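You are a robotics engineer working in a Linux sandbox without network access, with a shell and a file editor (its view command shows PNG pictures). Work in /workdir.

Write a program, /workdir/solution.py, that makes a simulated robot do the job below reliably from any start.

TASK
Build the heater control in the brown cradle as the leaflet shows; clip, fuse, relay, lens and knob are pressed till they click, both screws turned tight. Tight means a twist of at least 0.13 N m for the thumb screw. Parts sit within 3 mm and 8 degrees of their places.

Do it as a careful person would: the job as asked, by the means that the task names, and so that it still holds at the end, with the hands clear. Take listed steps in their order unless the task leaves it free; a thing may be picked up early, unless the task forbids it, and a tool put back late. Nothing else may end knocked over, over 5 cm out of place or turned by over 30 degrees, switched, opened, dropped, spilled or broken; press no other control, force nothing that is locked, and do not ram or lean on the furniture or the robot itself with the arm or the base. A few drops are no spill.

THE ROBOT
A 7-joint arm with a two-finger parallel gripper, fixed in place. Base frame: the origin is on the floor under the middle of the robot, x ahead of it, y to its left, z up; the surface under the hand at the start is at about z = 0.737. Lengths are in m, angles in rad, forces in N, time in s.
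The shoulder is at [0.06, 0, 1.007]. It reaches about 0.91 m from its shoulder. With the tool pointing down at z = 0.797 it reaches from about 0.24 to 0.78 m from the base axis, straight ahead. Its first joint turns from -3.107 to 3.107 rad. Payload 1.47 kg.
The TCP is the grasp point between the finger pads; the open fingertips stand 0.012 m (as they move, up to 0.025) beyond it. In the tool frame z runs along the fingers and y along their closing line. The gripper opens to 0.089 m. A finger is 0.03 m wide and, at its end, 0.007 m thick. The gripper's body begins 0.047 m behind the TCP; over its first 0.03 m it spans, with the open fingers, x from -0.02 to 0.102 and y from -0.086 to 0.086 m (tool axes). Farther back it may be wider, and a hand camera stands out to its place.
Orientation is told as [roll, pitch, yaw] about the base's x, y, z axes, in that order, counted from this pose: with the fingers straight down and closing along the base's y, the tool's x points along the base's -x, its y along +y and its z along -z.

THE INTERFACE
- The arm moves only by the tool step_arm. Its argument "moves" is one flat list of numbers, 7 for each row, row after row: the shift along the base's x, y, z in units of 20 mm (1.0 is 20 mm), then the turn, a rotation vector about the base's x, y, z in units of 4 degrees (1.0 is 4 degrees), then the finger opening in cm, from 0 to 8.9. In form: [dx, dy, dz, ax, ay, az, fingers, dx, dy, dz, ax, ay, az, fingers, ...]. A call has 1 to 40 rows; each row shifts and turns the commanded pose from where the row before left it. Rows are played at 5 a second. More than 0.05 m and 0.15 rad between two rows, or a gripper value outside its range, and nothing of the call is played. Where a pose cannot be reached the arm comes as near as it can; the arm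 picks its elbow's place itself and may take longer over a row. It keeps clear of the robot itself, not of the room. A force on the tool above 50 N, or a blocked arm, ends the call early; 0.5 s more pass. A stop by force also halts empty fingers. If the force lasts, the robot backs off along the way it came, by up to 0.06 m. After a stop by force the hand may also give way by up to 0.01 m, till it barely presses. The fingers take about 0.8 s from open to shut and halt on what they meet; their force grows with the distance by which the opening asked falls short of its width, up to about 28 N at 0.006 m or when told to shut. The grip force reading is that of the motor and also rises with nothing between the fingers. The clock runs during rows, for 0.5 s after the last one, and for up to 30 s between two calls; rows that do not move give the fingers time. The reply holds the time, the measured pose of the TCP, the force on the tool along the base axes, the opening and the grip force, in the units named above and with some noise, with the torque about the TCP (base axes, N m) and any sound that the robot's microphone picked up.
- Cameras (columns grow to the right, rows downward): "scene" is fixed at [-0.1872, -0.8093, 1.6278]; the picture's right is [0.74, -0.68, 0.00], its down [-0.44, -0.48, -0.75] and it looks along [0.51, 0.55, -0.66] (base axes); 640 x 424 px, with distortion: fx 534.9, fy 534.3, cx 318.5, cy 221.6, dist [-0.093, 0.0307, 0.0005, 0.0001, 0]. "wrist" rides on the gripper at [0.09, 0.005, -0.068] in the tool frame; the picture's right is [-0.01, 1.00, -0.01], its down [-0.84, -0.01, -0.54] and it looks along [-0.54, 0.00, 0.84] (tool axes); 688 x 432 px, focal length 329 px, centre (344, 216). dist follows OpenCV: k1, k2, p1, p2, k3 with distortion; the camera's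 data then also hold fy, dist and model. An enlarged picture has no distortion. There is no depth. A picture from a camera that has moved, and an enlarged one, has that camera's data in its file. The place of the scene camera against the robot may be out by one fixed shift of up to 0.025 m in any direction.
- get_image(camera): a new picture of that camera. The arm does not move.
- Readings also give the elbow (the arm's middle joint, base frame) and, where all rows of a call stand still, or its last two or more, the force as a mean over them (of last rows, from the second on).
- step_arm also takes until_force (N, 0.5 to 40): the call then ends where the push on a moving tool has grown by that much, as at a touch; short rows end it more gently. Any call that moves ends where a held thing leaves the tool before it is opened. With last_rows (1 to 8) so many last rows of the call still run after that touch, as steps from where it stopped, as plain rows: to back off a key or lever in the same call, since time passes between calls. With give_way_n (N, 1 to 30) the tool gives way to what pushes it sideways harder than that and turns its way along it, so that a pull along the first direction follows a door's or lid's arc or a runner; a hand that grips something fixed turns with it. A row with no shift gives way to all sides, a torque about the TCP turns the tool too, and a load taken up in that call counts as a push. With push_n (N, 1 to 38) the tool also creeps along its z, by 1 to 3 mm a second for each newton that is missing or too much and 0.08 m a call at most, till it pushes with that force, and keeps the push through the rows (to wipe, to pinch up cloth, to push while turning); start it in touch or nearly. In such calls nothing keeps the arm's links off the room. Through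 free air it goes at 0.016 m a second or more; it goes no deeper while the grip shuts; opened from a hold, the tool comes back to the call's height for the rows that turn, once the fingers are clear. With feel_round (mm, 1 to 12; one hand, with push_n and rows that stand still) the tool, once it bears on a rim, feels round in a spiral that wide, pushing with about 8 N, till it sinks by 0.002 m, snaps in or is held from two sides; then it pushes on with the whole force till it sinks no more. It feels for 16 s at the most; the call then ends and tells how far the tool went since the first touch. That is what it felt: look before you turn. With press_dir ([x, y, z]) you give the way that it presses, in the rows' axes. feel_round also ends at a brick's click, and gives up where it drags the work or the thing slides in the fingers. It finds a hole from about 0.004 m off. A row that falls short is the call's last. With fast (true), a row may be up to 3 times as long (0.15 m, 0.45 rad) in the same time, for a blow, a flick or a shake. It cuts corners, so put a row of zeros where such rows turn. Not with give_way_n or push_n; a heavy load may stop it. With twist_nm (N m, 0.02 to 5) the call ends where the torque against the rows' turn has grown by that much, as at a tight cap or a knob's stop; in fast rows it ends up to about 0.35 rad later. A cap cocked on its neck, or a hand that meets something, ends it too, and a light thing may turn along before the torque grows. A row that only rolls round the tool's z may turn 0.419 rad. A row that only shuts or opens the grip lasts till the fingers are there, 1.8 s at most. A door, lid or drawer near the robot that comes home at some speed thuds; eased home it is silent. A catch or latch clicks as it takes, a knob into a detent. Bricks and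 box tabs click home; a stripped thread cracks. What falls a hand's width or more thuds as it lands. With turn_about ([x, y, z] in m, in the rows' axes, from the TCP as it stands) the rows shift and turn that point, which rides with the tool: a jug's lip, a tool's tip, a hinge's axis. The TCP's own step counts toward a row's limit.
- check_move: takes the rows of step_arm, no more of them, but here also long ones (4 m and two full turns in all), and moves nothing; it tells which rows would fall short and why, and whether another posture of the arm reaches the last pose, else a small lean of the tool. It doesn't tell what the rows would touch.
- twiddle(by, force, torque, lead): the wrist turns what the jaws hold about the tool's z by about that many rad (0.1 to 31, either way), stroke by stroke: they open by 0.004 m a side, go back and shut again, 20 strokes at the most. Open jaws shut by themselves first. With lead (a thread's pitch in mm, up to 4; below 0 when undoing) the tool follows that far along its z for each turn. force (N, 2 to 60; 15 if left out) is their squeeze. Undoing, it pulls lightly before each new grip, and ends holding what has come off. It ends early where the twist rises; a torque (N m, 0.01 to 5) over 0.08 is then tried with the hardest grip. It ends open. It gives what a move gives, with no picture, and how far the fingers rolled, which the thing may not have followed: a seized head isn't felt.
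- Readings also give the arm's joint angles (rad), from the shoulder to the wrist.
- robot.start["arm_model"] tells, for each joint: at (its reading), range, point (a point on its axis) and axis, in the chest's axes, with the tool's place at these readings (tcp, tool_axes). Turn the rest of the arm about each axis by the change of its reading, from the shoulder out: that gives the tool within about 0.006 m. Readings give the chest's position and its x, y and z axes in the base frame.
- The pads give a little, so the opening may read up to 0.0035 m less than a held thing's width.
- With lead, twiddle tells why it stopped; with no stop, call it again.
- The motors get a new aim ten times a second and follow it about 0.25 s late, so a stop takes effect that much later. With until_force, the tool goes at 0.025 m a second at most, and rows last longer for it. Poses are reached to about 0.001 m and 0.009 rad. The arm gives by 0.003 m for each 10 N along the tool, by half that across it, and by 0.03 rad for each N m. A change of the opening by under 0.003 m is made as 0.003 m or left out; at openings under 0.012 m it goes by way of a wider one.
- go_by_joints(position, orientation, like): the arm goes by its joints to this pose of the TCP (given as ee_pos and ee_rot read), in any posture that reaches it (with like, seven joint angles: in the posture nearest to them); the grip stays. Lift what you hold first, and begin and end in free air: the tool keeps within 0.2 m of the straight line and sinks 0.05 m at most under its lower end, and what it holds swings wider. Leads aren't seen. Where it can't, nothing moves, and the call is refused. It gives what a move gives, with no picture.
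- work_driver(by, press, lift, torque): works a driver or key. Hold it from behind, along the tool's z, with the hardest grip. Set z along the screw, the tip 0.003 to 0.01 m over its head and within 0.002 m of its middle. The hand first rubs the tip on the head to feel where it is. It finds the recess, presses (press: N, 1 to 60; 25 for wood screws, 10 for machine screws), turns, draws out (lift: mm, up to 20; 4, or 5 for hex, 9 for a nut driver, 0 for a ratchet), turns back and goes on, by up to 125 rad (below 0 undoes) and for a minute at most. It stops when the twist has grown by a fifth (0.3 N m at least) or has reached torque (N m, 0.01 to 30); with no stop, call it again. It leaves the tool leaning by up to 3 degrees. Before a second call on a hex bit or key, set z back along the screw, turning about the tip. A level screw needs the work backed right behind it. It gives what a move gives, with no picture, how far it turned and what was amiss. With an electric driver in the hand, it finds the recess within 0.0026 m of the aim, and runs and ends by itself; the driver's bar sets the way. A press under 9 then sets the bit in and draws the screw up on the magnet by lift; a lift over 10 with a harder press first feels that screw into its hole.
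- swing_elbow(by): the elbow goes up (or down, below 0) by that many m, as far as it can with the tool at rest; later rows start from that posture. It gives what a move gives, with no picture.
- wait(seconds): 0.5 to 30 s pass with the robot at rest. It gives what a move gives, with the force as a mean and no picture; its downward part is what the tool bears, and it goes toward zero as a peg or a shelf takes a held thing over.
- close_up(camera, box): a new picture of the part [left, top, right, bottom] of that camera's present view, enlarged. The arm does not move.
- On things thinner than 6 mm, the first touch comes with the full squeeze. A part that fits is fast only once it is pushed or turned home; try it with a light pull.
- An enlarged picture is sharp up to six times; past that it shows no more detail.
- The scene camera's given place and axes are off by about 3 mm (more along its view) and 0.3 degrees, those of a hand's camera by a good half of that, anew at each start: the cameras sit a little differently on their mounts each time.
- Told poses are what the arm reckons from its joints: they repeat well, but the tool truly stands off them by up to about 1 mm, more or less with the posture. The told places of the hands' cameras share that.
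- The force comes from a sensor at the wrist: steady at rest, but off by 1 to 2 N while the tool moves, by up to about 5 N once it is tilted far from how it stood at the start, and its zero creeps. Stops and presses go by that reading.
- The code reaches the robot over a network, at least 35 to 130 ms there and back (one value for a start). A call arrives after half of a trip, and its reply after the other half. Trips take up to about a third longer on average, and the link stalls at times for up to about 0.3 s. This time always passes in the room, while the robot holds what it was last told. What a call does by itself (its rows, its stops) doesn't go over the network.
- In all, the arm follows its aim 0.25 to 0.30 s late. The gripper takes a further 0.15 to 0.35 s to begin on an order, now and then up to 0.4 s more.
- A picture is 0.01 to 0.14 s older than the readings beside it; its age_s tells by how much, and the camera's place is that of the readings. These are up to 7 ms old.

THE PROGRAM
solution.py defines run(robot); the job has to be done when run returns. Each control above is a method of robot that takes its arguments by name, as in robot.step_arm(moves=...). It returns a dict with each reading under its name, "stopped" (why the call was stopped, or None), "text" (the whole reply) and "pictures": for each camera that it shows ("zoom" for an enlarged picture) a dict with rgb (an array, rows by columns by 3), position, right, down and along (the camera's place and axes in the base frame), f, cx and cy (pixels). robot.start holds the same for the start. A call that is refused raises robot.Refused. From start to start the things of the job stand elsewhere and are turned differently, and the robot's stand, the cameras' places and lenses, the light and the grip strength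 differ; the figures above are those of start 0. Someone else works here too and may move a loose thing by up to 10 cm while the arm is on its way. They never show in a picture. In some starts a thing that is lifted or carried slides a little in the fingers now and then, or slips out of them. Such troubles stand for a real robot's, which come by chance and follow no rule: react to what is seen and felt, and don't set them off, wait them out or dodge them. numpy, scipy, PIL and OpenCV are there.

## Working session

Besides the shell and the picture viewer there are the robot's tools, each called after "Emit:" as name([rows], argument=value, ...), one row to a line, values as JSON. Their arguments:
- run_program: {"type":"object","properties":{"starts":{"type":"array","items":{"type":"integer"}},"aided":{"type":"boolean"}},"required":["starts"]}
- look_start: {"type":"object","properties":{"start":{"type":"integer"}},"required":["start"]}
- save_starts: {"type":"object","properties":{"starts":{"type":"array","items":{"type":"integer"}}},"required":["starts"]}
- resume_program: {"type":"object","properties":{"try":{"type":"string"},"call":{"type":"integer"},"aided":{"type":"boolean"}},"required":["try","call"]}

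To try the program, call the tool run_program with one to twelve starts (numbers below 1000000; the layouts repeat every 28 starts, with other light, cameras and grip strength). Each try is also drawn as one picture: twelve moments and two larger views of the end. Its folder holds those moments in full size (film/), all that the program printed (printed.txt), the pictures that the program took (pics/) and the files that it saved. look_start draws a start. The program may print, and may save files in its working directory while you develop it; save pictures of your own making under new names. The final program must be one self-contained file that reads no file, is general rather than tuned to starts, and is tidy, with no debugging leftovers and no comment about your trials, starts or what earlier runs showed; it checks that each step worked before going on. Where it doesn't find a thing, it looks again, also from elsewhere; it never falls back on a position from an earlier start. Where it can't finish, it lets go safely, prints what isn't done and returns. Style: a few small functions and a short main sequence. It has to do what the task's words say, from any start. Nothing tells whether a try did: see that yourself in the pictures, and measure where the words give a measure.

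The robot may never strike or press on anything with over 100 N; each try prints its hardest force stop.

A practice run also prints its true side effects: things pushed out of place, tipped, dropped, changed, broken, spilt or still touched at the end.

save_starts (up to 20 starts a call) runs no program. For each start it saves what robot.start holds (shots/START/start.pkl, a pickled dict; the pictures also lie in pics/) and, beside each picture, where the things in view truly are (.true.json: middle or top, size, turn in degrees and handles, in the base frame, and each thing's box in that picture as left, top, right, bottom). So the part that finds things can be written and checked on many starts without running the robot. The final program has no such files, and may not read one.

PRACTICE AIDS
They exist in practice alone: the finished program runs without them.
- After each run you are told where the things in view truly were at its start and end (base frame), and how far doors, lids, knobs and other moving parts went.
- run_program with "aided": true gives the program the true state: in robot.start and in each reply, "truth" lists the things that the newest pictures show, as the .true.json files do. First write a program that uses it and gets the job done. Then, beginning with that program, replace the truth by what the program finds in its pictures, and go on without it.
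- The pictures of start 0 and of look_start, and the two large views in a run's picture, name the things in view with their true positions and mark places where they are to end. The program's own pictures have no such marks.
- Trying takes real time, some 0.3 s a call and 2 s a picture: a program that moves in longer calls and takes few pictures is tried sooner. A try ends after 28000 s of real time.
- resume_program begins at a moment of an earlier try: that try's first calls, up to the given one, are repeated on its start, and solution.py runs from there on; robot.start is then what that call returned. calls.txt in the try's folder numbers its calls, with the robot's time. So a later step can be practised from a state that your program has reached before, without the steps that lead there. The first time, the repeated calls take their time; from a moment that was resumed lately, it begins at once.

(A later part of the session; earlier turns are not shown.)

```bash
cd /workdir/dev; cat src/e_bench.py src/f_setup.py
```

```text
# ---------------------------------------------------------------- the bench and ways over it

CELL = 0.5


@dataclass(eq=False)
class Thing:
    name: str
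    shape: Shape
    pose: np.ndarray
    fixed: bool = False         # a fixture, or a part that has been fitted
    read: bool = False          # it has been looked at from several sides

    @property
    def kind(self):
        return KINDS[self.name]

    @property
    def middle(self):
        return apply(self.pose, self.shape.middle)

    @property
    def corners(self):
        return apply(self.pose, self.shape.corners)

    def hits(self, eye, rays):
        """The heights at which rays from `eye` meet it."""
        back = inverse(self.pose)
        return eye[2] + rays[:, 2] * self.shape.depths(apply(back, eye), rays @ back[:3, :3].T).min(0)


@functools.lru_cache(maxsize=64)
def relief_patch(thing, pose_key):
    """The first cell that a thing covers, and its height over that and the following cells."""
    low, high = np.floor(thing.corners.min(0) / CELL), np.ceil(thing.corners.max(0) / CELL) + 1
    cells, eye = CELL * grid(np.arange(low[0], high[0]), np.arange(low[1], high[1]), low[2]), thing.middle + 1e6 * Z
    heights = [thing.hits(eye, batch - eye) for batch in np.array_split(cells.reshape(-1, 3), 1 + cells.size // 30000)]
    return np.int32(low[:2]), np.concatenate(heights).reshape(cells.shape[:2])


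class Relief:
    """A map of heights over the bench."""

    def __init__(self, level, things):
        patches = [relief_patch(thing, thing.pose.tobytes()) for thing in things]
        self.first = np.min([first for first, _ in patches], 0) - 1
        self.heights = np.full(np.max([first + patch.shape for first, patch in patches], 0) + 1 - self.first,
                               level, np.float32)
        for first, patch in patches:
            i, j = first - self.first
            window = self.heights[i:i + patch.shape[0], j:j + patch.shape[1]]
            np.maximum(window, patch, out=window)

    def under(self, points):
        cells = np.rint(points[..., :2] / CELL).astype(int) - self.first
        return self.heights.flat[np.ravel_multi_index(cells.T, self.heights.shape, mode="clip").T]

    def lift(self, points, pose):
        """By how much the points at this pose must rise to be clear of everything."""
        placed = apply(pose, points)
        return (self.under(placed) - placed[:, 2]).max()


def block_points(x, y, z, pitch):
    """Points on those faces of a piece of the hand that can face down while the jaws are level."""
    points = grid(*(np.linspace(a, b, int((b - a) / pitch) + 2) for a, b in (x, y, z)))
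    return np.vstack([face.reshape(-1, 3) for face in (points[0], points[-1], points[:, :, -1])])


@functools.lru_cache(maxsize=256)
def hand_points(closed, opened, margin, lens):
    """The room that the hand takes between two openings, with a margin round the fingers."""
    tip, outer, (x, y, z) = max(fingertip(closed), fingertip(opened)) + min(margin, 1.2), opened / 2 + margin, lens
    finger = np.vstack([block_points((-15 - margin, 15 + margin), (closed / 2 - 1.4, outer + 7), (tip - 42, tip), 2),
                        block_points((-8 - margin, 8 + margin), (outer + 7, outer + 14), (tip - 42, tip - 11), 3),
                        block_points((-18 - margin, 18 + margin), (closed / 2, outer + 34), (-50, tip - 41), 5),
                        block_points((-30, 30), (0, max(outer + 48, 60)), (-75, -40), 8),
                        block_points((-44, 44), (0, 60), (-150, -70), 12),
                        block_points((-54, 54), (0, 60), (-300, -140), 14),
                        block_points((-60, x), (0, 24), (-125, -79), 10)])
    return np.vstack([finger, finger * (1, -1, 1), block_points((x - 24, x + 40), (y - 30, y + 30), (z - 45, z + 18), 8)])


class Bench:
    """What is known of the things on the bench; its frame is the cradle's."""
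    AREA = (-497, 497), (-207, 430)

    def __init__(self, arm, frame, scale):
        self.arm, self.scale = arm, scale
        self.shapes = {name: Shape(kind.solids, scale) for name, kind in KINDS.items()}
        self.things = [Thing("cradle", Shape(CRADLE, scale), frame, fixed=True)]
        self.held, self.grip, self.in_hand = None, None, np.eye(4)
        self.last_seen = {}
        self.seat, self.work = STEPS[0], None       # the step in hand, and a picture of the work before it

    @property
    def frame(self):
        return self.things[0].pose

    @property
    def level(self):
        return self.frame[2, 3]

    def lacks(self, name):
        """How many things of a kind are not yet known to be in their places."""
        return max(1, sum(seat.name == name for seat in STEPS)) - sum(thing.fixed for thing in self.named(name))

    def named(self, name):
        return [thing for thing in self.things if thing.name == name]

    def loose(self, name=None):
        return [thing for thing in self.things if not thing.fixed and name in (None, thing.name)]

    def forget(self, thing):
        self.things.remove(thing)
        self.last_seen[thing.name] = np.array([*thing.middle[:2], self.level])

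    def height(self, thing):
        return thing.corners[:, 2].min() - self.level

    def edge_distance(self, point):
        return min(min(at - low, high - at) for at, (low, high) in zip(apply(inverse(self.frame), point), self.AREA))

    def seat_pose(self, seat):
        return self.frame @ shift(*(self.scale * (seat.place + 6 * Z))) @ turn(seat.yaw * Z)

    def rack_poses(self, name):
        return [rack.pose @ shift(*(self.scale * np.array(place)))
                for rack in self.named("rack") for place in RACK_PLACES.get(name, ())]

    def relief(self, *without, sink=0.0):
        return Relief(self.level - sink, [thing for thing in self.things if thing not in (self.held, *without)])

    def screened(self, view, thing):
        """The view, with those other things as screens that may hide some of this one."""
        view, sight = copy.copy(view), unit(thing.middle - view.eye)
        view.screens = view.screens + [
            (other.shape, other.pose) for other in self.things if other is not thing
            and length(np.cross(apply(other.pose, other.shape.edges[:, :3]) - view.eye, sight)).min()
            < thing.shape.radius + min(other.shape.radius / 3, 30)]
        return view

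    def hand(self, closed, opened, margin):
        return hand_points(round(closed, 1), round(opened, 1), margin, tuple(self.arm.lens.eye))

    def load(self):
        """The room that the hand needs on its way, with what it holds."""
        points = self.hand(0, max(self.arm.width, self.arm.opening), 6)
        return np.vstack([points, apply(self.in_hand, self.held.shape.room(5))]) if self.held else points


def arched(bench, relief, stops):
    """Rows through the stops that go straight up first, over everything, and straight down at last."""
    load = bench.load()
    path = [stops[0], *(pose for a, b in zip(stops, stops[1:]) for pose in bench.arm.sweep(a, b))]
    needs = [max(relief.lift(load, pose) + 12 for pose in between(a, b, 8)) for a, b in zip(path[:1] + path, path)]
    heights = [pose[2, 3] + max(0, *needs[i:i + 2]) for i, pose in enumerate(path)]
    heights = np.minimum(np.maximum.accumulate(heights), np.maximum.accumulate(heights[::-1])[::-1])
    path = [shift(z=height - pose[2, 3]) @ pose for pose, height in zip(path, heights)]
    path = [stops[0], path[0], *path, path[-1], stops[-1]]
    return [pose for a, b in zip(path, path[1:]) for pose in between(a, b, 45)]


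def travel(bench, goal):
    """Takes the hand to a pose, by a detour toward the robot if the straight way is barred."""
    arm, relief = bench.arm, bench.relief()

    def drawn_in(pose, radius):
        outward = (pose[:3, 3] - arm.shoulder) * (1, 1, 0)
        place = pose[:3, 3] - unit(outward) * max(0, length(outward) - radius)
        return shift(*place) @ hand_turn(facing_and_lean(pose)[0])

    ways = []
    for radius in (1000, 660, 560, 460):
        rows = arched(bench, relief, [arm.aim, drawn_in(arm.aim, radius), drawn_in(goal, radius), goal]
                      if radius < 1000 else [arm.aim, goal])
        ways.append((sum(not arm.reaches(pose, 6) for pose in rows), len(ways), rows))
        if ways[-1][0] == 0:
            break
    stopped = arm.follow(min(ways)[2])
    if stopped:
        raise Trouble(f"the arm stopped on its way ({stopped})")
    arm.raise_elbow()


def effort(arm, goal):
    """About how many rows it takes to get to a pose."""
    return length((goal - arm.aim)[:3, 3]) / 30 + abs(arm.wrist_turn(goal) - arm.wrist_turn(arm.aim)) / 7


def vantage(bench, point, distance, slant, facings=range(0, 360, 20)):
    """The handiest pose from which the camera sees a point from about that distance and slant, or None."""
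    arm, relief, load = bench.arm, bench.relief(), bench.load()
    options = [(arm.viewpoint(point, facing, lean, slant + more, distance), abs(more) / 3 + abs(lean + slant + more - 28) / 3)
               for facing in facings for more in (0, 14, -14) for lean in (28 - slant - more, 14 - slant - more)]
    for pose, _ in sorted(options, key=lambda option: option[1] + effort(arm, option[0]) / 3):
        eye = apply(pose, arm.lens.eye)
        if arm.reaches(pose, -5) and relief.lift(load, pose) < -12 \
                and bench.named("leaflet")[0].hits(eye, (point - eye)[None])[0] < point[2]:
            return pose
    return None


# ---------------------------------------------------------------- getting to know the bench

BENCH_HEIGHT = 740.0


def park(arm):
    """Takes the empty hand high up and clear of everything, and the arm to its plain posture."""
    place = arm.shoulder + 430 * unit((arm.aim[:3, 3] - arm.shoulder) * (1, 1, 0))
    arm.rise(max(0, BENCH_HEIGHT + 180 - arm.aim[2, 3]), 20)
    arm.follow(arm.sweep(arm.aim, shift(*place[:2], BENCH_HEIGHT + 370) @ hand_turn(facing_and_lean(arm.aim)[0])))
    if abs(arm.joints[2]) > 0.6 and arm.pose[2, 3] > BENCH_HEIGHT + 170:
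        with contextlib.suppress(Trouble):
            arm.untwist()


def brown_boards(view):
    """Rough poses, scaled to size, of the reddish patches that could be the cradle."""
    tone = view.blurred(1.0)
    for redness in (0.1, 0.2, 0.0, 0.3):
        mask = cv2.morphologyEx(np.uint8(tone[..., 0] - tone[..., 1] > redness), cv2.MORPH_OPEN, disc(3))
        for outline in cv2.findContours(mask, cv2.RETR_EXTERNAL, cv2.CHAIN_APPROX_SIMPLE)[0]:
            middle, sides, slant = cv2.minAreaRect(np.float32(view.on_level(outline[:, 0], BENCH_HEIGHT + 12)[:, :2]))
            if 190 < max(sides) < 300 and 65 < min(sides) < 130:
                yield shift(*middle, BENCH_HEIGHT) @ turn((slant + 90 * (sides[0] < sides[1])) * Z) @ scaled(max(sides) / 233)


def cradle_in(view):
    """The cradle's pose, scaled to its size, if the picture shows it. Its white dot tells its ends apart;
    where parts lying on it leave that in doubt, its front is the side toward the robot."""
    shape = Shape(CRADLE)

    def likelihood(pose):
        dot_and_rim = apply(pose, shape.solids[1].corners.mean(0) + [[0 * Y, 20 * Y]])
        white, brown = sample(view.tone[..., 2], view.project(dot_and_rim))[0]
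        return white > brown + 0.4, pose[:3, 1] @ pose[:3, 3]

    for rough in brown_boards(view):
        def arrange(values):
            return [rough @ shift(*values[:2]) @ turn(values[2] * Z) @ scaled(1 + values[3] / 100)]

        pose, = arrange(fit([view], shape, arrange, (10, 10, 5, 5), (10, 8, 6, 4, 3, 2)))
        if agreement([view], shape, pose) > 0.55:
            return max(pose, pose @ turn(180 * Z), key=likelihood)
    return None


def find_cradle(arm):
    """Looks down from high up, farther and farther to either side, till the cradle shows."""
    arm.opening = 20.0
    park(arm)
    twist = 110 * np.sign(arm.wrist_turn(arm.aim))
    for distance, azimuth in itertools.product((500, 380), (0, 20, 40, 60, -20, -40, 90, -70)):
        place = arm.shoulder + distance * apply(turn(azimuth * Z), X)
        goal = shift(*place[:2], BENCH_HEIGHT + 370) @ hand_turn(azimuth + 180 - twist, 22)
        arm.follow([*arm.sweep(arm.aim, goal), goal])
        arm.raise_elbow()
        pose = cradle_in(arm.view())
        if pose is not None:
            yield pose


def cradle_views(arm, rough):
    """Steep and slanting pictures of both ends of the cradle, from three sides each."""
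    for end, twists in ((-70, (60, 180, 300)), (70, (300, 180, 60))):
        point = apply(rough, (end, 0, 12))
        for facing in heading(point - arm.shoulder) + np.array(twists):
            for goal in (arm.viewpoint(point, facing, 20, 8, 200), shift(*(point + 90 * Z)) @ hand_turn(facing)):
                above = shift(z=max(0, arm.aim[2, 3] - goal[2, 3])) @ goal
                arm.follow([*arm.sweep(arm.aim, above), *between(above, goal), goal])
                arm.raise_elbow()
                yield arm.view(point, 60)


def calibrate(arm, rough):
    """Measures the cradle, the kit's scale and the camera's true place on the hand; None if they don't fit."""
    views, shape = list(cradle_views(arm, rough)), Shape(CRADLE)

    def cradle(values):
        return nudged(rough, values, shift(*rough[:3, 3])) @ scaled(1 + values[6] / 100)

    def correction(values):
        return shift(*values[7:10]) @ turn(values[10:])

    def arrange(values):
        return [view.pose @ inverse(view.pose @ correction(values)) @ cradle(values) for view in views]

    values = fit(views, shape, arrange, (10, 10, 10, 0.1, 0.1, 5, 4, 2, 2, 3, 0.1, 0.1, 0.1),
                 (10, 8, 6, 4, 3, 2, 1.5, 1, 0.6, 0.4, 0.3))
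    quality = [agreement([view], shape, pose) for view, pose in zip(views, arrange(values))]
    log('cal', values, np.array(quality))  #DEV
    if np.median(quality) < 0.55:
        return None
    arm.correct_camera(correction(values))
    pose = cradle(values)
    return Bench(arm, shift(*pose[:3, 3]) @ turn(heading(pose[:3, 0]) * Z), length(pose[:3, 0]))


def leaflet_in(bench, view):
    """The leaflet, placed by the edge on which it stands."""
    cells = grid(range(-450, 450, 2), range(60, 500, 2), 0)[:, :, 0]
    tone = sample(view.tone[..., 0], view.project(apply(bench.frame, cells)))
    bright = np.uint8(tone > (np.median(tone[:, :40]) + np.percentile(tone, 92)) / 2)
    card = cv2.morphologyEx(cv2.morphologyEx(bright, cv2.MORPH_CLOSE, disc(3)), cv2.MORPH_OPEN, disc(2))
    outline = max(cv2.findContours(card, cv2.RETR_EXTERNAL, cv2.CHAIN_APPROX_NONE)[0], key=cv2.contourArea)
    points = cells[outline[:, 0, 1], outline[:, 0, 0]]

    def front(yaw, depth):
        turned = apply(turn(-yaw * Z), points)
        return turned[turned[:, 1] < np.percentile(turned[:, 1], 6) + depth]

    yaw = max(np.arange(-45, 45, 0.5), key=lambda yaw: len(front(yaw, 2.5)))
    edge = front(yaw, 8)
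    left, right = edge[:, 0].min(), edge[:, 0].max()
    pose = bench.frame @ turn(yaw * Z) @ shift((left + right) / 2, np.median(edge[:, 1]))
    return Thing("leaflet", Shape(LEAFLET, (right - left) / 400), pose, fixed=True)


def find_leaflet(bench):
    """Adds the leaflet to the bench, so that the hand keeps clear of it."""
    arm = bench.arm
    park(arm)
    for twist in (50, -50, 0):
        goal = shift(*apply(bench.frame, (0, 0, 370))) @ hand_turn(heading(-bench.frame[:3, 1]) + twist, 42)
        with contextlib.suppress(Trouble):
            travel(bench, goal)
        leaflet = leaflet_in(bench, arm.view())
        if 330 < 2 * leaflet.shape.high[0] < 540:
            bench.things.append(leaflet)
            return
    raise Trouble("the leaflet is not to be seen")


def feel_level(bench):
    """Touches the bench at a clear spot by the cradle, and corrects all heights, the camera's too."""
    arm, relief = bench.arm, bench.relief()
    for spot in sorted(grid(range(-200, 201, 40), range(-160, 121, 40), fingertip(0)).reshape(-1, 3), key=length):
        place = apply(bench.frame, spot)
        tool = shift(*place) @ hand_turn(heading(arm.shoulder - place))
        if arm.reaches(tool, -5) and relief.lift(bench.hand(0, 0, 10), tool) < 2:
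            arm.set_fingers(0)
            travel(bench, shift(z=8) @ tool)
            arm.touch_down(14)
            error = shift(z=(arm.pose - tool)[2, 3])
            log('level', spot, error[2, 3], arm.force)  #DEV
            if abs(error[2, 3]) < 4:
                arm.correct_camera(inverse(error @ arm.lens.pose) @ arm.lens.pose)
                for thing in bench.things:
                    thing.pose = error @ thing.pose
                return


def meet_bench(arm):
    for rough in find_cradle(arm):
        bench = calibrate(arm, rough)
        if bench:
            find_leaflet(bench)
            return bench
        park(arm)
    raise Trouble("the cradle is not to be seen")
```

```bash
cd /workdir/dev; cat src/g_search.py
```

```text
# ---------------------------------------------------------------- finding the loose parts

def ground_heights(bench, view, without=()):
    """For each pixel, how high over the bench a loose part would lie there; -1 where that is not to be seen."""
    area = apply(inverse(view.pose) @ bench.frame, grid(*(np.linspace(*span, 15) for span in bench.AREA), 0))
    heights = filled([view.pixels(area[area[..., 2] > 40])], view.size) - np.float32(1)
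    for thing in sorted(set(bench.things) - set(without), key=lambda thing: thing.middle[2]):
        mask = view.silhouette(thing.shape, thing.pose)
        if mask.any():
            fringe = 6 if thing.name == "leaflet" else 1
            heights[cv2.dilate(mask, disc(1.5 + fringe * min(view.zoom(thing.middle), 8))) > 0] = -1
            if thing.fixed and thing.name in ("cradle", "rack", "chassis", "cover"):
                hits = thing.hits(view.eye, view.rays(np.argwhere(mask)[:, ::-1]))
                heights[mask > 0] = np.round(np.maximum(hits - bench.level, -1), 1)
    for shape, pose in view.screens:
        heights[cv2.dilate(view.silhouette(shape, pose), disc(4)) > 0] = -1
    return heights


def unlikeness(tone, ground):
    """How much a tone differs from the ground's; shade and sheen count for little."""
    gap, shade = tone - ground, 1 - 20 * np.exp(-ground)
    light = dot(gap, shade) / dot(shade, shade)
    return np.max([length(gap - light[..., None] * shade) / 0.09, light / 0.45, -light / 0.9], 0)


def contrast(view, heights):
    """How much each pixel stands out from the ground round it; over 1 it shows something else."""
    tone, result = view.blurred(1.0), np.full(heights.shape, np.nan, np.float32)
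    coarse = tone[2::4, 2::4]
    levels, counts = np.unique(heights[heights >= 0], return_counts=True)
    for level in levels[counts > 300]:
        region = cv2.erode(np.uint8(heights == level), disc(2 if level else 0)) > 0
        if region[2::4, 2::4].sum() > 10:
            ground = typical = np.median(tone[region], 0)
            for sigma in (16, 8, 8):
                weight = np.float32(region[2::4, 2::4] & (unlikeness(coarse, ground) < 0.8))
                ground = typical + cv2.GaussianBlur((coarse - typical) * weight[..., None], (0, 0), sigma) \
                    / (cv2.GaussianBlur(weight, (0, 0), sigma)[..., None] + 1e-3)
            result[region] = unlikeness(tone[region], cv2.resize(ground, tuple(view.size))[region])
    return result


class Patch:
    """Pixels that show something unknown on one of some levels; `plain` are those that show bare ground."""

    def __init__(self, view, mask, plain, levels):
        pixels = np.argwhere(mask)[:, ::-1]
        self.mask, self.plain, self.levels = mask, plain, levels
        self.places = [view.on_level(pixels.mean(0), level) for level in levels]
        self.zoom = view.zoom(self.places[0])
        self.area, self.radius = len(pixels) / self.zoom ** 2, length(pixels - pixels.mean(0)).max() / self.zoom

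    def halves(self, view):
        """The patch parted in two by colour and place, as it may show two things that touch."""
        pixels, tone = np.argwhere(self.mask), view.blurred(1.0)[self.mask]
        traits = np.column_stack([tone - 0.7 * tone.mean(1, keepdims=True), 0.15 * pixels / pixels.std(0).max()])
        traits -= traits.mean(0)
        sides = np.zeros(self.mask.shape)
        sides[self.mask] = traits @ np.linalg.svd(traits, full_matrices=False)[2][0]
        masks = [cv2.morphologyEx(np.uint8(side), cv2.MORPH_OPEN, disc(self.zoom)) > 0 for side in (sides > 0, sides < 0)]
        return [Patch(view, mask, self.plain, self.levels) for mask in masks if mask.sum() > 60 * self.zoom ** 2]


def patches(bench, view):
    """The unknown things that a picture shows, largest first; small ones only if they show whole."""
    heights = ground_heights(bench, view)
    standing_out = contrast(view, heights)
    mask = cv2.morphologyEx(np.uint8(standing_out > 1), cv2.MORPH_OPEN, disc(1))
    gap = disc(2 + 2 * view.focal / (view.eye[2] - bench.level))
    count, labels = cv2.connectedComponents(cv2.morphologyEx(mask, cv2.MORPH_CLOSE, gap) & ~(standing_out < 0.6))
    border = cv2.dilate(np.pad(view.silhouette(*view.screens[0])[1:-1, 1:-1], 1, constant_values=1), disc(6))
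    plain, found = standing_out < 0.8, []
    for label in range(1, count):
        inside = labels == label
        around = heights[(cv2.dilate(np.uint8(inside), gap) > 0) & (standing_out >= 0)]
        levels, shares = np.unique(np.append(around, 0), return_counts=True)
        patch = Patch(view, inside, plain, bench.level + levels[np.argsort(-shares)[:3]])
        if patch.area > (7000 if border[inside].any() else 18) and patch.zoom > 0.6:
            found.append(patch)
    return sorted(found, key=lambda patch: -patch.area)


def outline_matches(bench, view, patch):
    """For each kind of part, way of lying and turn: how well its silhouette covers the patch, and where."""
    middle, half, play = view.project(patch.places[0]), 40, 18
    ratio = 24 / (patch.zoom * max(patch.radius, 12))
    evidence = cv2.GaussianBlur(np.float32(np.where(patch.mask, 1, -1 * patch.plain)), (0, 0), 0.4 / ratio)
    window = sample(evidence, middle + grid(*[range(-half - play, half + play)] * 2)[..., ::-1] / ratio) - 0.1
    for place, name in itertools.product(patch.places, filter(bench.lacks, KINDS)):
        shape = bench.shapes[name]
        for up in KINDS[name].ups if 0.25 * patch.radius < shape.radius < 1.5 * patch.radius + 14 else ():
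            rest = shape.lying(tipped(up, Z))
            foot = [*view.on_level(middle, place[2] + apply(rest, shape.middle)[2])[:2], place[2]]
            for yaw in range(0, 360 // (KINDS[name].alike if abs(up[2]) == 1 else 1), 4 if shape.radius > 50 else 15):
                pose = shift(*foot) @ turn(yaw * Z) @ rest
                local = inverse(view.pose) @ pose
                stencil = filled([(view.pixels(apply(local, solid.corners)) - middle) * ratio + half
                                  for solid in shape.solids], (2 * half, 2 * half))
                _, cover, _, at = cv2.minMaxLoc(cv2.matchTemplate(window, np.float32(stencil), cv2.TM_CCORR))
                way = view.on_level(middle + (np.array(at) - play) / ratio, place[2]) - place
                yield cover / (stencil.sum() + patch.area * (patch.zoom * ratio) ** 2), Thing(name, shape, shift(*way) @ pose)


def colour_match(view, thing, ground):
    """How much of a thing shows in the colours that it should have, from 0 to 1."""
    pixels = np.argwhere(view.silhouette(thing.shape, thing.pose))[:, ::-1]
    pixels, back = pixels[::1 + len(pixels) // 200], inverse(thing.pose)
    rays = view.rays(pixels)
    depths = thing.shape.depths(apply(back, view.eye), rays @ back[:3, :3].T)
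    seen = np.isfinite(depths.min(0)) & view.sees(view.eye + rays * np.minimum(depths.min(0), 1e4)[:, None])
    solids = depths.argmin(0)[seen]
    if not len(solids):
        return 0.0
    red, green, blue = view.blurred(1.0)[pixels[seen, 1], pixels[seen, 0]].T
    shown = np.column_stack([red - green, green - blue, (red + green + blue) / 3 - ground])
    limits = np.array([COLOURS[solid.colour] for solid in thing.shape.solids])[solids]
    excess = np.maximum(limits[:, 0] - shown, shown - limits[:, 1]).max(1)
    return np.average(np.clip(1 - excess / 0.15, 0, 1), weights=np.bincount(solids)[solids] ** -0.4)


def guesses(bench, view, patch, ground):
    """The likeliest parts and poses for a patch, no two of them nearly the same."""
    chosen = [Thing(name, bench.shapes[name], pose) for name in filter(bench.lacks, KINDS) for pose in bench.rack_poses(name)]
    chosen += [Thing(name, bench.shapes[name], shift(z=proud) @ bench.seat_pose(bench.seat))
               for name in [bench.seat.name] for proud in (0, 3, 6) if bench.shapes[name].radius < 50]
    chosen = [thing for thing in chosen if (view.silhouette(thing.shape, thing.pose) & patch.mask).any()]
    matches, relief, tried = sorted(outline_matches(bench, view, patch), key=lambda match: -match[0]), bench.relief(), {}
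    for cover, thing in matches:
        turns = tried.setdefault((thing.name, *thing.pose[2].round(2)), [])
        if cover > 0.5 * matches[0][0] and len(turns) < 4 and all(angle(old, thing.pose) > 25 for old in turns):
            turns.append(thing.pose)
            if abs(relief.lift(thing.shape.hull(-3), thing.pose) + 1) < 4 and colour_match(view, thing, ground) > 0.4:
                chosen.append(thing)
    return chosen


def explained(view, thing, energy):
    """The share of the edges' energy that lies on a thing's contour."""
    _, pixels, normals, _ = view.contour(thing.shape, thing.pose)
    zoom, near = view.zoom(thing.middle), np.zeros(energy.shape, np.uint8)
    along = normals @ [[0, 1], [-1, 0]] * 1.4 * zoom
    cv2.polylines(near, np.int32(4 * np.stack([pixels - along, pixels + along], 1)), False, 1, round(2 + zoom / 2), shift=2)
    return energy[near > 0].sum() / (energy.sum() + 1e-9)


def identify(bench, view, patch, least=0.48):
    """The part that a patch shows, or None if none is rated at least that well."""
    ground = np.median(view.tone[patch.plain][::7].mean(1))
    energy = np.square(np.gradient(view.blurred(1.0), axis=(0, 1))).sum((0, 3)) ** 2
    energy, rated = energy / (energy + 0.05 ** 4) * cv2.dilate(np.uint8(patch.mask), disc(2)), [(least, None)]
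    for thing in guesses(bench, view, patch, ground):
        clear, rough = bench.screened(view, thing), max(1.6, thing.shape.radius / 12)
        reaches = np.geomspace(rough, 0.6, 4 + int(rough / 2))
        thing.pose = refine([clear], thing.shape, thing.pose, (3, 3, 0.3, 0.2, 0.2, 10), reaches)
        outline = view.silhouette(thing.shape, thing.pose) > 0
        overlap = (outline & patch.mask).sum() / np.maximum(patch.mask, outline * (0.3 + 0.7 * patch.plain)).sum()
        edges = agreement([clear], thing.shape, thing.pose)
        usual = thing.pose[2, :3] @ thing.kind.ups[0] > 0.9
        if edges > 0.35 and overlap > 0.2:
            score = (edges + overlap + explained(clear, thing, energy)) / 3 * colour_match(clear, thing, ground)
            rated.append((score + 0.03 * usual, thing))
            thing.note = np.array([score, edges, overlap, colour_match(clear, thing, ground)])  #DEV
    log('identify', view.number, round(patch.area), *[f'{t.name} {t.pose[2, :3].round()} {t.pose[2, 3] - bench.level:.0f} {t.note}' for _, t in sorted(rated, key=lambda r: -r[0])[:2] if t])  #DEV
    return max(rated, key=lambda entry: entry[0])[1]


def rest_on_bench(bench, thing):
    thing.pose = levelled(thing.kind, thing.pose)
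    thing.pose = shift(z=-bench.height(thing)) @ thing.pose


def enter(bench, thing):
    """Lists a newly seen thing; if that makes one too many of its kind, the nearest has moved here."""
    others = bench.loose(thing.name)
    thing.fixed = thing.name == "rack"
    if thing.fixed or bench.height(thing) < 3:
        rest_on_bench(bench, thing)
    if len(others) >= bench.lacks(thing.name):
        bench.forget(min(others, key=lambda other: length(other.middle - thing.middle)))
    bench.things.append(thing)


def enter_all(bench, view):
    """Lists and returns the parts that a picture shows and that were not known."""
    known = list(bench.things)
    for _ in range(3):
        before = list(bench.things)
        for patch in patches(bench, view):
            whole = identify(bench, view, patch)
            parted = (identify(bench, view, half, 0.58) for half in patch.halves(view))
            for thing in [whole] if whole else filter(None, parted):
                enter(bench, thing)
        if bench.things == before:
            break
    return [thing for thing in bench.things if thing not in known]


def still_there(bench, view, thing):
    """Whether a part shows at or near its pose, which is then brought up to date."""
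    view = bench.screened(view, thing)
    thing.pose = refine([view], thing.shape, thing.pose, (2, 2, 0.3, 1, 1, 4), (3, 2, 1.5, 1, 0.6, 0.4))
    ground = np.median(view.tone.mean(2))
    log(' there', thing.name, view.number, agreement([view], thing.shape, thing.pose), colour_match(view, thing, ground))  #DEV
    return agreement([view], thing.shape, thing.pose) + 0.2 * colour_match(view, thing, ground) > 0.55


def forget_pushed(bench, view):
    """Strikes off the loose parts that should show in a picture and don't; tells whether there were any."""
    pushed = [thing for thing in bench.loose()
              if view.sees(thing.corners).all() and not still_there(bench, view, thing)]
    for thing in pushed:
        bench.forget(thing)
    return bool(pushed)


def inspect(bench):
    """Brings the list of things up to date with what the camera sees from here."""
    wide, tried = bench.arm.view(), []
    plain = contrast(wide, ground_heights(bench, wide, bench.loose())) < 0.8
    for thing in bench.loose():
        outline = wide.silhouette(thing.shape, thing.pose) > 0
        if wide.sees(thing.corners).all() and plain[outline].mean() > (0.75 if thing.shape.radius < 50 else 0.2):
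            log('gone', thing.name, wide.number)  #DEV
            bench.forget(thing)
    for _ in range(30):
        fresh = [patch for patch in patches(bench, wide) if all(length(patch.places[0] - old) > 3 for old in tried)]
        if not fresh or len(bench.things) == len(STEPS) + 3:
            return
        tried.append(fresh[0].places[0])
        view = bench.arm.view(tried[-1], fresh[0].radius + 25)
        if not enter_all(bench, view) and forget_pushed(bench, view):
            enter_all(bench, view)


def measure_rack(bench, rack):
    """Fits the rack to pictures from several sides, as its holes have to be hit."""
    views = []
    for facing in (0, 120, 240):
        pose = vantage(bench, rack.middle, 230, 14, range(facing, facing + 100, 20))
        if pose is not None:
            travel(bench, pose)
            views.append(bench.screened(bench.arm.view(rack.middle, rack.shape.radius), rack))
    poses = [refine(views, rack.shape, rack.pose @ turn(yaw * Z), (8, 8, 0.02, 0.02, 0.02, 5), (8, 6, 4, 3, 2, 1, 0.6))
             for yaw in (0, 180)]
    rack.pose, rack.read = max(poses, key=lambda pose: agreement(views, rack.shape, pose)), True
    log('rack', views[0].number, [round(agreement(views, rack.shape, pose), 2) for pose in poses], (inverse(bench.frame) @ rack.pose)[:3, 3] / bench.scale, rotation_vector(inverse(bench.frame) @ rack.pose))  #DEV
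    if agreement(views, rack.shape, rack.pose) < 0.45:
        bench.forget(rack)


def survey(bench, found, first=()):
    """Looks over the bench, again and from other places if need be, till found() holds."""
    round_trip = [(-340, 230), (-340, -40), (0, -20), (340, -40), (340, 230)]
    closer = [(x, y) for y in (150, -120) for x in np.sign(y) * np.linspace(400, -400, 5)] + [(-330, 330), (330, 330)]
    places = [(point, 230, 0) for point in first]
    places += [(apply(bench.frame, (*place, 0)), distance, slant)
               for distance, slant, tour in ((340, 0, round_trip), (260, 0, closer), (260, 30, closer)) for place in tour]
    for place in places:
        pose = None if found() else vantage(bench, *place)
        if pose is not None:
            bench.arm.opening = 20.0
            travel(bench, pose)
            inspect(bench)
            for rack in bench.named("rack"):
                if not rack.read:
                    measure_rack(bench, rack)


def picture_work(bench):
    """A picture of the cradle from over its middle, from the same pose each time in a step."""
    middle, facings = apply(bench.frame, 20 * Z), heading(-bench.frame[:3, 1]) + np.array([0, -30, 30, -60, 60])
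    bench.arm.opening = 89.0
    poses = (vantage(bench, middle, distance, 0, facings[:count]) for count in (3, 5) for distance in (260, 220, 180))
    for pose in [bench.work.screens[0][1]] if bench.work else poses:
        if pose is not None:
            travel(bench, pose)
            return bench.arm.view(middle, 100)
    raise Trouble("the camera does not get over the cradle")


def fallen_on_work(bench):
    """Points on the outline of a small part that has come to lie in the cradle during this step, or None."""
    view, (x, y, _) = picture_work(bench), bench.things[0].shape.high
    cells = apply(bench.frame, grid(np.arange(8 - x, x - 8, CELL), np.arange(-y, y, CELL), 20)[:, :, 0])
    now, before = (sample(each.blurred(1.0), each.project(cells)) for each in (view, bench.work))
    now -= np.median(now - before, (0, 1))
    change = length(now - np.clip(now, cv2.erode(before, disc(2)), cv2.dilate(before, disc(2))))
    change = cv2.morphologyEx(change, cv2.MORPH_OPEN, disc(2))
    mask = cv2.morphologyEx(np.uint8(change > np.clip(0.55 * change.max(), 0.3, 0.9)), cv2.MORPH_CLOSE, disc(5))
    outlines = cv2.findContours(mask, cv2.RETR_EXTERNAL, cv2.CHAIN_APPROX_NONE)[0]
    outline = max(outlines, key=cv2.contourArea, default=None)
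    log('fallen', bench.work.number, view.number, change.max(), *[cv2.contourArea(o) * CELL ** 2 for o in outlines]); DEV['change'] = now, outlines  #DEV
    if outline is None or not 30 < cv2.contourArea(outline) * CELL ** 2 < 1600:
        return None
    points = cells[outline[:, 0, 1], outline[:, 0, 0]]
    return view.on_level(view.project(points), np.median(bench.relief().under(points)) + 8)


def box_poses(thing):
    """All the poses in which a plain box would fill the same room."""
    size, middle = thing.shape.high - thing.shape.low, shift(*thing.shape.middle)
    turns = [turn(vector).round() for vector in Rotation.create_group("O").as_rotvec(degrees=True)]
    return [thing.pose @ middle @ other @ inverse(middle) for other in turns
            if np.allclose(np.abs(apply(other, size)), size)]


def read_pointer(view, knob):
    """Turns the knob's pose about its axis so that its white line lies on the one in the picture."""
    cells = grid(*[np.linspace(-0.8, 0.8, 161) * knob.shape.high[0]] * 2, knob.shape.high[2])[:, :, 0]
    top = sample(view.blurred(1.0).mean(2), view.project(apply(knob.pose, cells)))
    thin = cv2.morphologyEx(top, cv2.MORPH_TOPHAT, disc(11)) * (length(cells[..., :2]) < 0.8 * knob.shape.high[0])
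    labels = cv2.connectedComponents(np.uint8(thin > thin.max() / 3))[1]
    line = cells[labels == 1 + np.bincount(labels.ravel(), thin.ravel(), 2)[1:].argmax(), :2]
    if len(line) < 100:
        raise Trouble("the knob's pointer is not to be seen")
    _, spread, (along, _) = np.linalg.svd(line - line.mean(0), full_matrices=False)
    outward = along @ unit(line.mean(0))
    log(' pointer', view.number, len(line), spread, outward, wrap(heading(along * outward) - 90))  #DEV
    if spread[0] < 2.5 * spread[1] or abs(outward) < 0.9:
        raise Trouble("the knob's pointer is not to be seen")
    knob.pose = knob.pose @ turn((heading(along * outward) - 90) * Z)


def read_holes(view, cover):
    """Turns the cover's pose end for end if the spindle's hole shows at its other end."""
    hole = cover.shape.solids[0].holes[3].corners.mean(0)
    poses = cover.pose, cover.pose @ turn(180 * Z)
    tones = sample(view.blurred(1.5 * view.zoom(cover.middle)), [[view.project(apply(pose, hole)) for pose in poses]])
    log(' holes', tones[0].mean(1))  #DEV
    cover.pose, cover.read = poses[tones[0].mean(1).argmin()], True


def examine(bench, thing):
    """Looks at a loose part from near by; returns the part as it is now."""
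    pose = vantage(bench, thing.middle, 170 + thing.shape.radius, 14)
    if pose is not None:
        travel(bench, pose)
    bench.forget(thing)
    view = bench.arm.view(thing.middle, thing.shape.radius + 22)
    seen = [other for other in enter_all(bench, view) if other.name == thing.name]
    same = min(seen, key=lambda other: length(other.middle - thing.middle), default=thing)
    if not seen:
        if not still_there(bench, view, thing):
            raise Trouble(f"the {thing.name} is not where it was")
        enter(bench, thing)
    elif thing.read and length(same.middle - thing.middle) < 10:
        same.pose = min(box_poses(same), key=lambda pose: angle(pose, thing.pose))
        same.read = angle(same.pose, thing.pose) < 25
    if same.name == "knob" and upright(same):
        read_pointer(view, same)
    if same.name == "cover" and bench.height(same) < 3:
        read_holes(view, same)
    return same


def busyness(view, shape, pose, normal):
    """How much the middle of one face of a box varies in the picture; 0 if that face does not show."""
    half = (shape.high - shape.low) / 2
    spans = [[way * reach] if way else np.arange(1.8 - reach, reach - 1.8, 0.3) for way, reach in zip(normal, half)]
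    points = apply(pose, shape.middle + grid(*spans).squeeze())
    if unit(view.eye - points[0, 0]) @ pose[:3, :3] @ normal < 0.15:
        return 0.0
    tone = sample(view.blurred(1.0), view.project(points))
    return length(tone - cv2.GaussianBlur(tone, (0, 0), 6)).mean()


def read_marks(bench, thing):
    """Tells the faces of a plain box apart by their marks; False if the camera cannot get round it."""
    diagonal = heading(max(thing.pose[:3, :3].T, key=lambda axis: length(axis[:2]))) + 45
    poses = [vantage(bench, thing.middle, 170, 36, diagonal + quarter + np.array([0, -12, 12]))
             for quarter in (0, 90, 180, 270)]
    pairs = [(a, b) for a, b in zip(poses, poses[2:] + poses[:2]) if a is not None and b is not None]
    if not pairs:
        return False
    views = []
    for pose in min(pairs, key=lambda pair: effort(bench.arm, pair[0])):
        travel(bench, pose)
        views.append(bench.screened(bench.arm.view(thing.middle, thing.shape.radius + 4), thing))
    thing.pose = refine(views, thing.shape, thing.pose)
    if min(agreement([view], thing.shape, thing.pose) for view in views) < 0.4:
        raise Trouble(f"the {thing.name} has moved")
    log('marks', thing.name, views[0].number, *[f'{n}: {100 * max(busyness(view, thing.shape, thing.pose, n) for view in views):.1f}' for n in (X, -X, Y, -Y, Z, -Z)])  #DEV
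    thing.pose = max(box_poses(thing), key=lambda pose: sum(
        max(busyness(view, thing.shape, pose, mark) for view in views) for mark in thing.kind.marks))
    thing.read = True
    return True
```

```bash
cd /workdir/dev; cat src/h_grip.py src/j_main.py
```

```text
# ---------------------------------------------------------------- choosing how to take a part

MARGINS = {3.0: 0.0, 1.5: 0.1, 0.5: 0.25}       # room round the fingers, and the cost of having no more
LEANS = 0, -5, 10, -10, -15, 20, -20, -25, 30, -30, 40, 50, 60
STEEPEST = 78
RACK_SLOPES = {"screw": 0.0, "plunger": 0.23, "lamp": 0.23}     # how aslant these can be set in the rack's holes


@dataclass
class Station:
    """A pose of a part at which the hand takes it or lets it go."""
    cost: float
    pose: np.ndarray
    lift: float         # how much higher than wished the hand must be there
    opening: float
    twist: float


@dataclass
class Grip:
    merit: float
    in_hand: np.ndarray
    width: float
    start: Station
    goal: Station


def alike_poses(kind, pose):
    return [pose @ turn(yaw * Z) for yaw in range(0, 360, 360 // kind.alike)]


def levelled(kind, pose):
    """The nearest pose in which a part of this kind rests on level ground."""
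    up = pose[2, :3]
    if kind.jaws:
        rests = X, Y, Z, -X, -Y, -Z, *kind.ups
    else:
        rests = apply(turn(heading(up) * Z), [Z, *kind.ups])
    return pose @ tipped(max(rests, key=up.dot), up)


def upright(thing):
    return thing.pose[2, 2] > 0.9


def jaw_face(bench, thing, way):
    """The width that jaws closing along `way` meet, and points 1 mm apart on the face that they bear on."""
    kind, shape = thing.kind, thing.shape
    width, depth, bottom, top = bench.scale * np.array(kind.hold)
    middle, size = (bottom + top) / 2 * Z, np.array([width, depth, top - bottom])
    whole = way[2] or kind.jaws and np.abs(np.dot(kind.jaws, way)).max() < 0.9
    if whole:
        middle, size = shape.middle, shape.high - shape.low
    across = X if way[2] else np.cross(way, Z)
    axes = np.array([across, np.cross(way, across)])
    sides = length(axes * size) * (bool(kind.jaws or way[2]), 1)
    face = middle + grid(*(spaced(-side / 2, side / 2, 1) for side in sides)).reshape(-1, 2) @ axes
    end = way * (size / 2 - 0.5)
    return length(way * size), face[shape.contains(face + end) & shape.contains(face - end)] if whole else face


def wished_hold(pose, way, width, face, lean, offset):
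    """The part's pose in the hand when the fingers reach as far down its face as is useful."""
    placed, facing = apply(pose, face), heading(pose[:3, :3] @ way) - 90
    over_bottom = 15 * abs(np.sin(np.radians(lean))) if pose[2, 2] > 0.9 else -7
    height = max(placed[:, 2].min() + over_bottom, placed[:, 2].max() - 13)
    tool = shift(*placed.mean(0)[:2], height) @ turn(facing * Z) @ shift(offset) @ hand_turn(0, lean)
    return shift(z=fingertip(width)) @ inverse(tool) @ pose


def roomiest(bench, relief, poses, in_hand, width, twist, steepest=STEEPEST):
    """The best of a part's poses for the hand that holds it, or None if it can be at none of them."""
    stations = []
    for pose in poses:
        tool = pose @ inverse(in_hand)
        lean = facing_and_lean(tool)[1]
        if abs(tool[2, 1]) > 0.05 or not max(-34, -steepest) < lean < steepest or not bench.arm.reaches(tool):
            continue
        _, bend, new_twist = bench.arm.posture(tool)
        for margin, cost in MARGINS.items():
            opening = width + 2 * margin + 2.2
            lift = max(0, relief.lift(bench.hand(width, opening, margin), tool))
            cost += lift / 10 + abs(new_twist - twist) / 2000 + max(0, 50 - bend) / 300 + max(0, lean - 60) / 50
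            stations.append(Station(cost, pose, lift, opening, new_twist))
            if not lift:
                break
    return min(stations, key=lambda station: station.cost, default=None)


def tried_grip(bench, relief, starts, goals, in_hand, width, face, steepest):
    """The grip that is nearest to the wished one and leaves the hand clear at both ends, or None."""
    start = roomiest(bench, relief, starts, in_hand, width, bench.arm.wrist_turn(bench.arm.aim))
    if start is None or start.lift > 14:
        return None
    in_hand = in_hand @ shift(*(-start.lift * start.pose[2, :3]))
    goal = roomiest(bench, relief, goals, in_hand, width, start.twist, steepest)
    if goal is None:
        return None
    in_hand = in_hand @ shift(*(-goal.lift * goal.pose[2, :3]))
    if relief.lift(bench.hand(width, start.opening, 0.5), start.pose @ inverse(in_hand)) > 0.01:
        return None
    ridge = np.linalg.matrix_rank(face - face[0], 0.1) == 1
    x, _, z = apply(in_hand, face).T
    borne = (np.abs(x) < 15 - 4 * ridge * abs(in_hand[2, 2])) & (z < fingertip(width) - 2.2 * ridge)
    bearing = min(1, borne.sum() / min(0.8 * len(face), 10 if ridge else 140))
    costs = start.cost + goal.cost - (start.lift + goal.lift) / 10
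    return Grip(bearing - costs, in_hand, width, start, goal) if bearing > 0.14 else None


def plan_grip(bench, thing, goals, steepest=STEEPEST, pose=None):
    """The best grip by which a part can be taken from where it lies to one of the goals, or None."""
    kind, relief, best = thing.kind, bench.relief(thing, sink=0.9), None
    pose = levelled(kind, thing.pose if pose is None else pose)
    if pose[2, 2] > 0.9:
        starts = alike_poses(kind, pose)
        ways = [apply(turn(yaw * Z), Y) for yaw in range(0, 360 // kind.alike, 90 if kind.jaws else 20)]
    else:
        starts, ways = [pose], [way for way in (X, Y, Z, -X, -Y, -Z) if abs(way @ pose[2, :3]) < 0.1]
    options = sorted((abs(lean) / 100 + abs(offset) / 70 + 0.3 * abs(way[2]), lean, offset, i)
                     for lean in LEANS for offset in range(-12, 13, 3) for i, way in enumerate(ways))
    faces = [jaw_face(bench, thing, way) for way in ways]
    for cost, lean, offset, i in options:
        if best and 1 - cost < best.merit + 0.02:
            break
        if faces[i][0] < 75:
            in_hand = wished_hold(pose, ways[i], *faces[i], lean, offset)
            grip = tried_grip(bench, relief, starts, goals, in_hand, *faces[i], steepest)
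            if grip and (best is None or grip.merit - cost > best.merit):
                grip.merit, best = grip.merit - cost, grip
    return best


def free_places(bench, thing, up):
    """For each of a few clear and handy spots on the bench, the poses in which a part could be left there."""
    spots = apply(bench.frame, grid(*(np.arange(low + 60, high - 60, 20) for low, high in bench.AREA), 0).reshape(-1, 3))
    spots = spots[np.abs(length((spots - bench.arm.shoulder)[:, :2]) - 500) < 130]
    others = np.vstack([apply(other.pose, other.shape.edges[::4, :3]) for other in bench.things if other is not thing])
    room = KDTree(others[:, :2]).query(spots[:, :2])[0]
    merit = np.minimum(room, thing.shape.radius + 60) - length(spots - thing.middle) / 10
    rest, relief, outline = thing.shape.lying(tipped(up, Z)), bench.relief(thing), thing.shape.room(10)
    for _ in range(8):
        spot = spots[merit.argmax()]
        merit[length(spots - spot) < 50] = -np.inf
        poses = [shift(*spot) @ turn(yaw * Z) @ rest for yaw in range(0, 360, 30)]
        yield [pose for pose in poses if relief.under(apply(pose, outline)).max() < bench.level + 1]


def grip_to_stand(bench, thing, pose):
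    """A grip that tips a lying part so far that it settles on its foot, or stands it in the rack if it has
    no foot to speak of. A part that is on its head is laid down first."""
    up, shape = levelled(thing.kind, pose)[2, :3], thing.shape
    if up[2] < -0.9:
        rest, slope = min(thing.kind.ups, key=lambda up: abs(up[2])), 0.35
    else:
        rest, slope = Z, np.clip((shape.solids[0].corners @ up).max() / shape.high[2], 0.26, 0.35)
    if rest[2] and thing.name in RACK_SLOPES:
        aslant = tipped(unit(Z + RACK_SLOPES[thing.name] * up), Z) @ shift(z=-1.5 * bench.scale)
        goals = [shift(*hole[:2, 3], bench.level + 15.5 * bench.scale) @ turn(yaw * Z) @ aslant
                 for hole in bench.rack_poses(thing.name) for yaw in range(0, 360, 20)]
    else:
        goals = sum(itertools.islice(free_places(bench, thing, unit(rest + slope * up)), 3), [])
    relief, outline = bench.relief(thing), shape.hull(-1)
    return plan_grip(bench, thing, [goal for goal in goals if relief.lift(outline, goal) < 1], pose=pose)


def grips_aside(bench, thing):
    """Grips that move a part, lying as it does, to clear spots and turn it in various ways."""
    up = levelled(thing.kind, thing.pose)[2, :3]
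    for poses in free_places(bench, thing, up.round() if thing.kind.jaws else up):
        while grip := plan_grip(bench, thing, poses):
            yield grip
            poses = [pose for pose in poses if angle(pose, grip.goal.pose) > 40]


def grip_for_another(bench, thing, next_grip=lambda pose: True):
    """A grip that moves a part to a pose from which next_grip(pose) finds a way on, or None."""
    return next((grip for grip in itertools.islice(grips_aside(bench, thing), 10) if next_grip(grip.goal.pose)), None)


# ---------------------------------------------------------------- the job

def search(bench, name):
    """Looks for the missing parts of a kind: on the work, where they were last, and then everywhere."""
    def all_known():
        return len(bench.loose(name)) >= bench.lacks(name)

    for _ in range(5):
        outline = None if all_known() or bench.lacks("chassis") else fallen_on_work(bench)
        if outline is None:
            break
        fish_out(bench, name, outline)
    survey(bench, all_known, [bench.last_seen.pop(name)] if name in bench.last_seen else [])


def next_part(bench):
    """The part to handle next: one that is in the way in the cradle, or else the handiest one for the seat."""
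    name = bench.seat.name
    for missed in dict.fromkeys([name, *bench.last_seen]):
        search(bench, missed)
    if not bench.loose(name):
        raise Failure(f"no {name} is to be seen")
    strays = [thing for thing in bench.loose() if thing.name != name and in_cradle(bench, thing)]
    return min(strays or bench.loose(name),
               key=lambda thing: length(thing.middle - bench.arm.aim[:3, 3]) - 500 * upright(thing))


def in_cradle(bench, thing):
    """Whether a small part is over the cradle."""
    place = apply(inverse(bench.frame), thing.middle)
    return thing.shape.radius < 50 and np.all(np.abs(place[:2]) < bench.things[0].shape.high[:2])


def make_room(bench, thing):
    """Deals with a part that cannot be gripped where it lies: moves its neighbour, or else drags the part."""
    outline = KDTree(apply(thing.pose, thing.shape.room(0)))
    for other in bench.loose():
        if other is not thing and outline.query(apply(other.pose, other.shape.room(0)))[0].min() < 22:
            other = examine(bench, other)
            if grip := grip_for_another(bench, other):
                return carry_aside(bench, other, grip)
    drag(bench, thing)


def move_on(bench, thing, grip):
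    show('aside', thing, grip)  #DEV
    if grip:
        carry_aside(bench, thing, grip)
    else:
        make_room(bench, thing)


def stand_up(bench, thing):
    """Stands a part on its foot, or first lays it where a sounder grip can do that."""
    def sound(least, pose):
        grip = grip_to_stand(bench, thing, pose)
        return grip if grip and grip.merit > least else None

    grips = (sound(least, thing.pose) or grip_for_another(bench, thing, functools.partial(sound, least + 0.12))
             for least in (-0.15, -0.5, -np.inf))
    move_on(bench, thing, next(filter(None, grips), None))


def advance(bench):
    """Takes a part one move nearer to the seat that is next; tells whether it is there."""
    seat, thing = bench.seat, examine(bench, next_part(bench))
    goal, stray = bench.seat_pose(seat), thing.name != seat.name

    def grip_to_fit(pose):
        goals = alike_poses(thing.kind, shift(z=seat.drop) @ goal)
        return plan_grip(bench, thing, goals, 32 if thing.shape.radius > 50 else 12, pose)

    if not stray and sits(thing, goal, 9 if thing.name == "screw" else 4):
        secure(bench, thing, goal)
        thing.pose, thing.fixed = goal, True
    elif in_cradle(bench, thing) and not bench.lacks("chassis"):
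        bench.forget(thing)
        fish_out(bench, thing.name, apply(thing.pose, thing.shape.hull(1)))
    elif stray or thing.kind.marks and not thing.read and not read_marks(bench, thing):
        move_on(bench, thing, grip_for_another(bench, thing))
    elif not upright(thing):
        stand_up(bench, thing)
    elif grip := grip_to_fit(thing.pose):
        show('grip', thing, grip)  #DEV
        install(bench, thing, grip)
        thing.pose, thing.fixed = goal, True
    else:
        move_on(bench, thing, grip_for_another(bench, thing, grip_to_fit))
    return thing.fixed


def fit_part(bench, seat):
    arm = bench.arm
    bench.seat, bench.work, arm.clicked, arm.reserve = seat, None, False, 0.0
    for _ in range(14):
        try:
            free_hand(bench)
            if abs(arm.joints[2]) > 1.4:
                park(arm)
            bench.work = bench.work or picture_work(bench)
            if advance(bench):
                return
        except Trouble as trouble:
            print(f"{seat.name}: {trouble}")
            patience(trouble)  #DEV
        save(bench, f'during {seat.name}')  #DEV
    raise Failure(f"the {seat.name} could not be fitted")


def withdraw(arm, bench):
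    """Puts down what is still held and takes the hand well clear."""
    if bench:
        with contextlib.suppress(Trouble):
            free_hand(bench)
    park(arm)


def run(robot):
    arm, bench, fitted = Arm(robot), None, 0
    try:
        bench = meet_bench(arm)
        survey(bench, lambda: len(bench.things) == len(STEPS) + 3)
        feel_level(bench)
        for seat in STEPS:
            fit_part(bench, seat)
            fitted += 1
    except (Trouble, Failure) as reason:
        print(f"Stopped, as {reason}. Not fitted: {', '.join(seat.name for seat in STEPS[fitted:])}.")
    withdraw(arm, bench)
```

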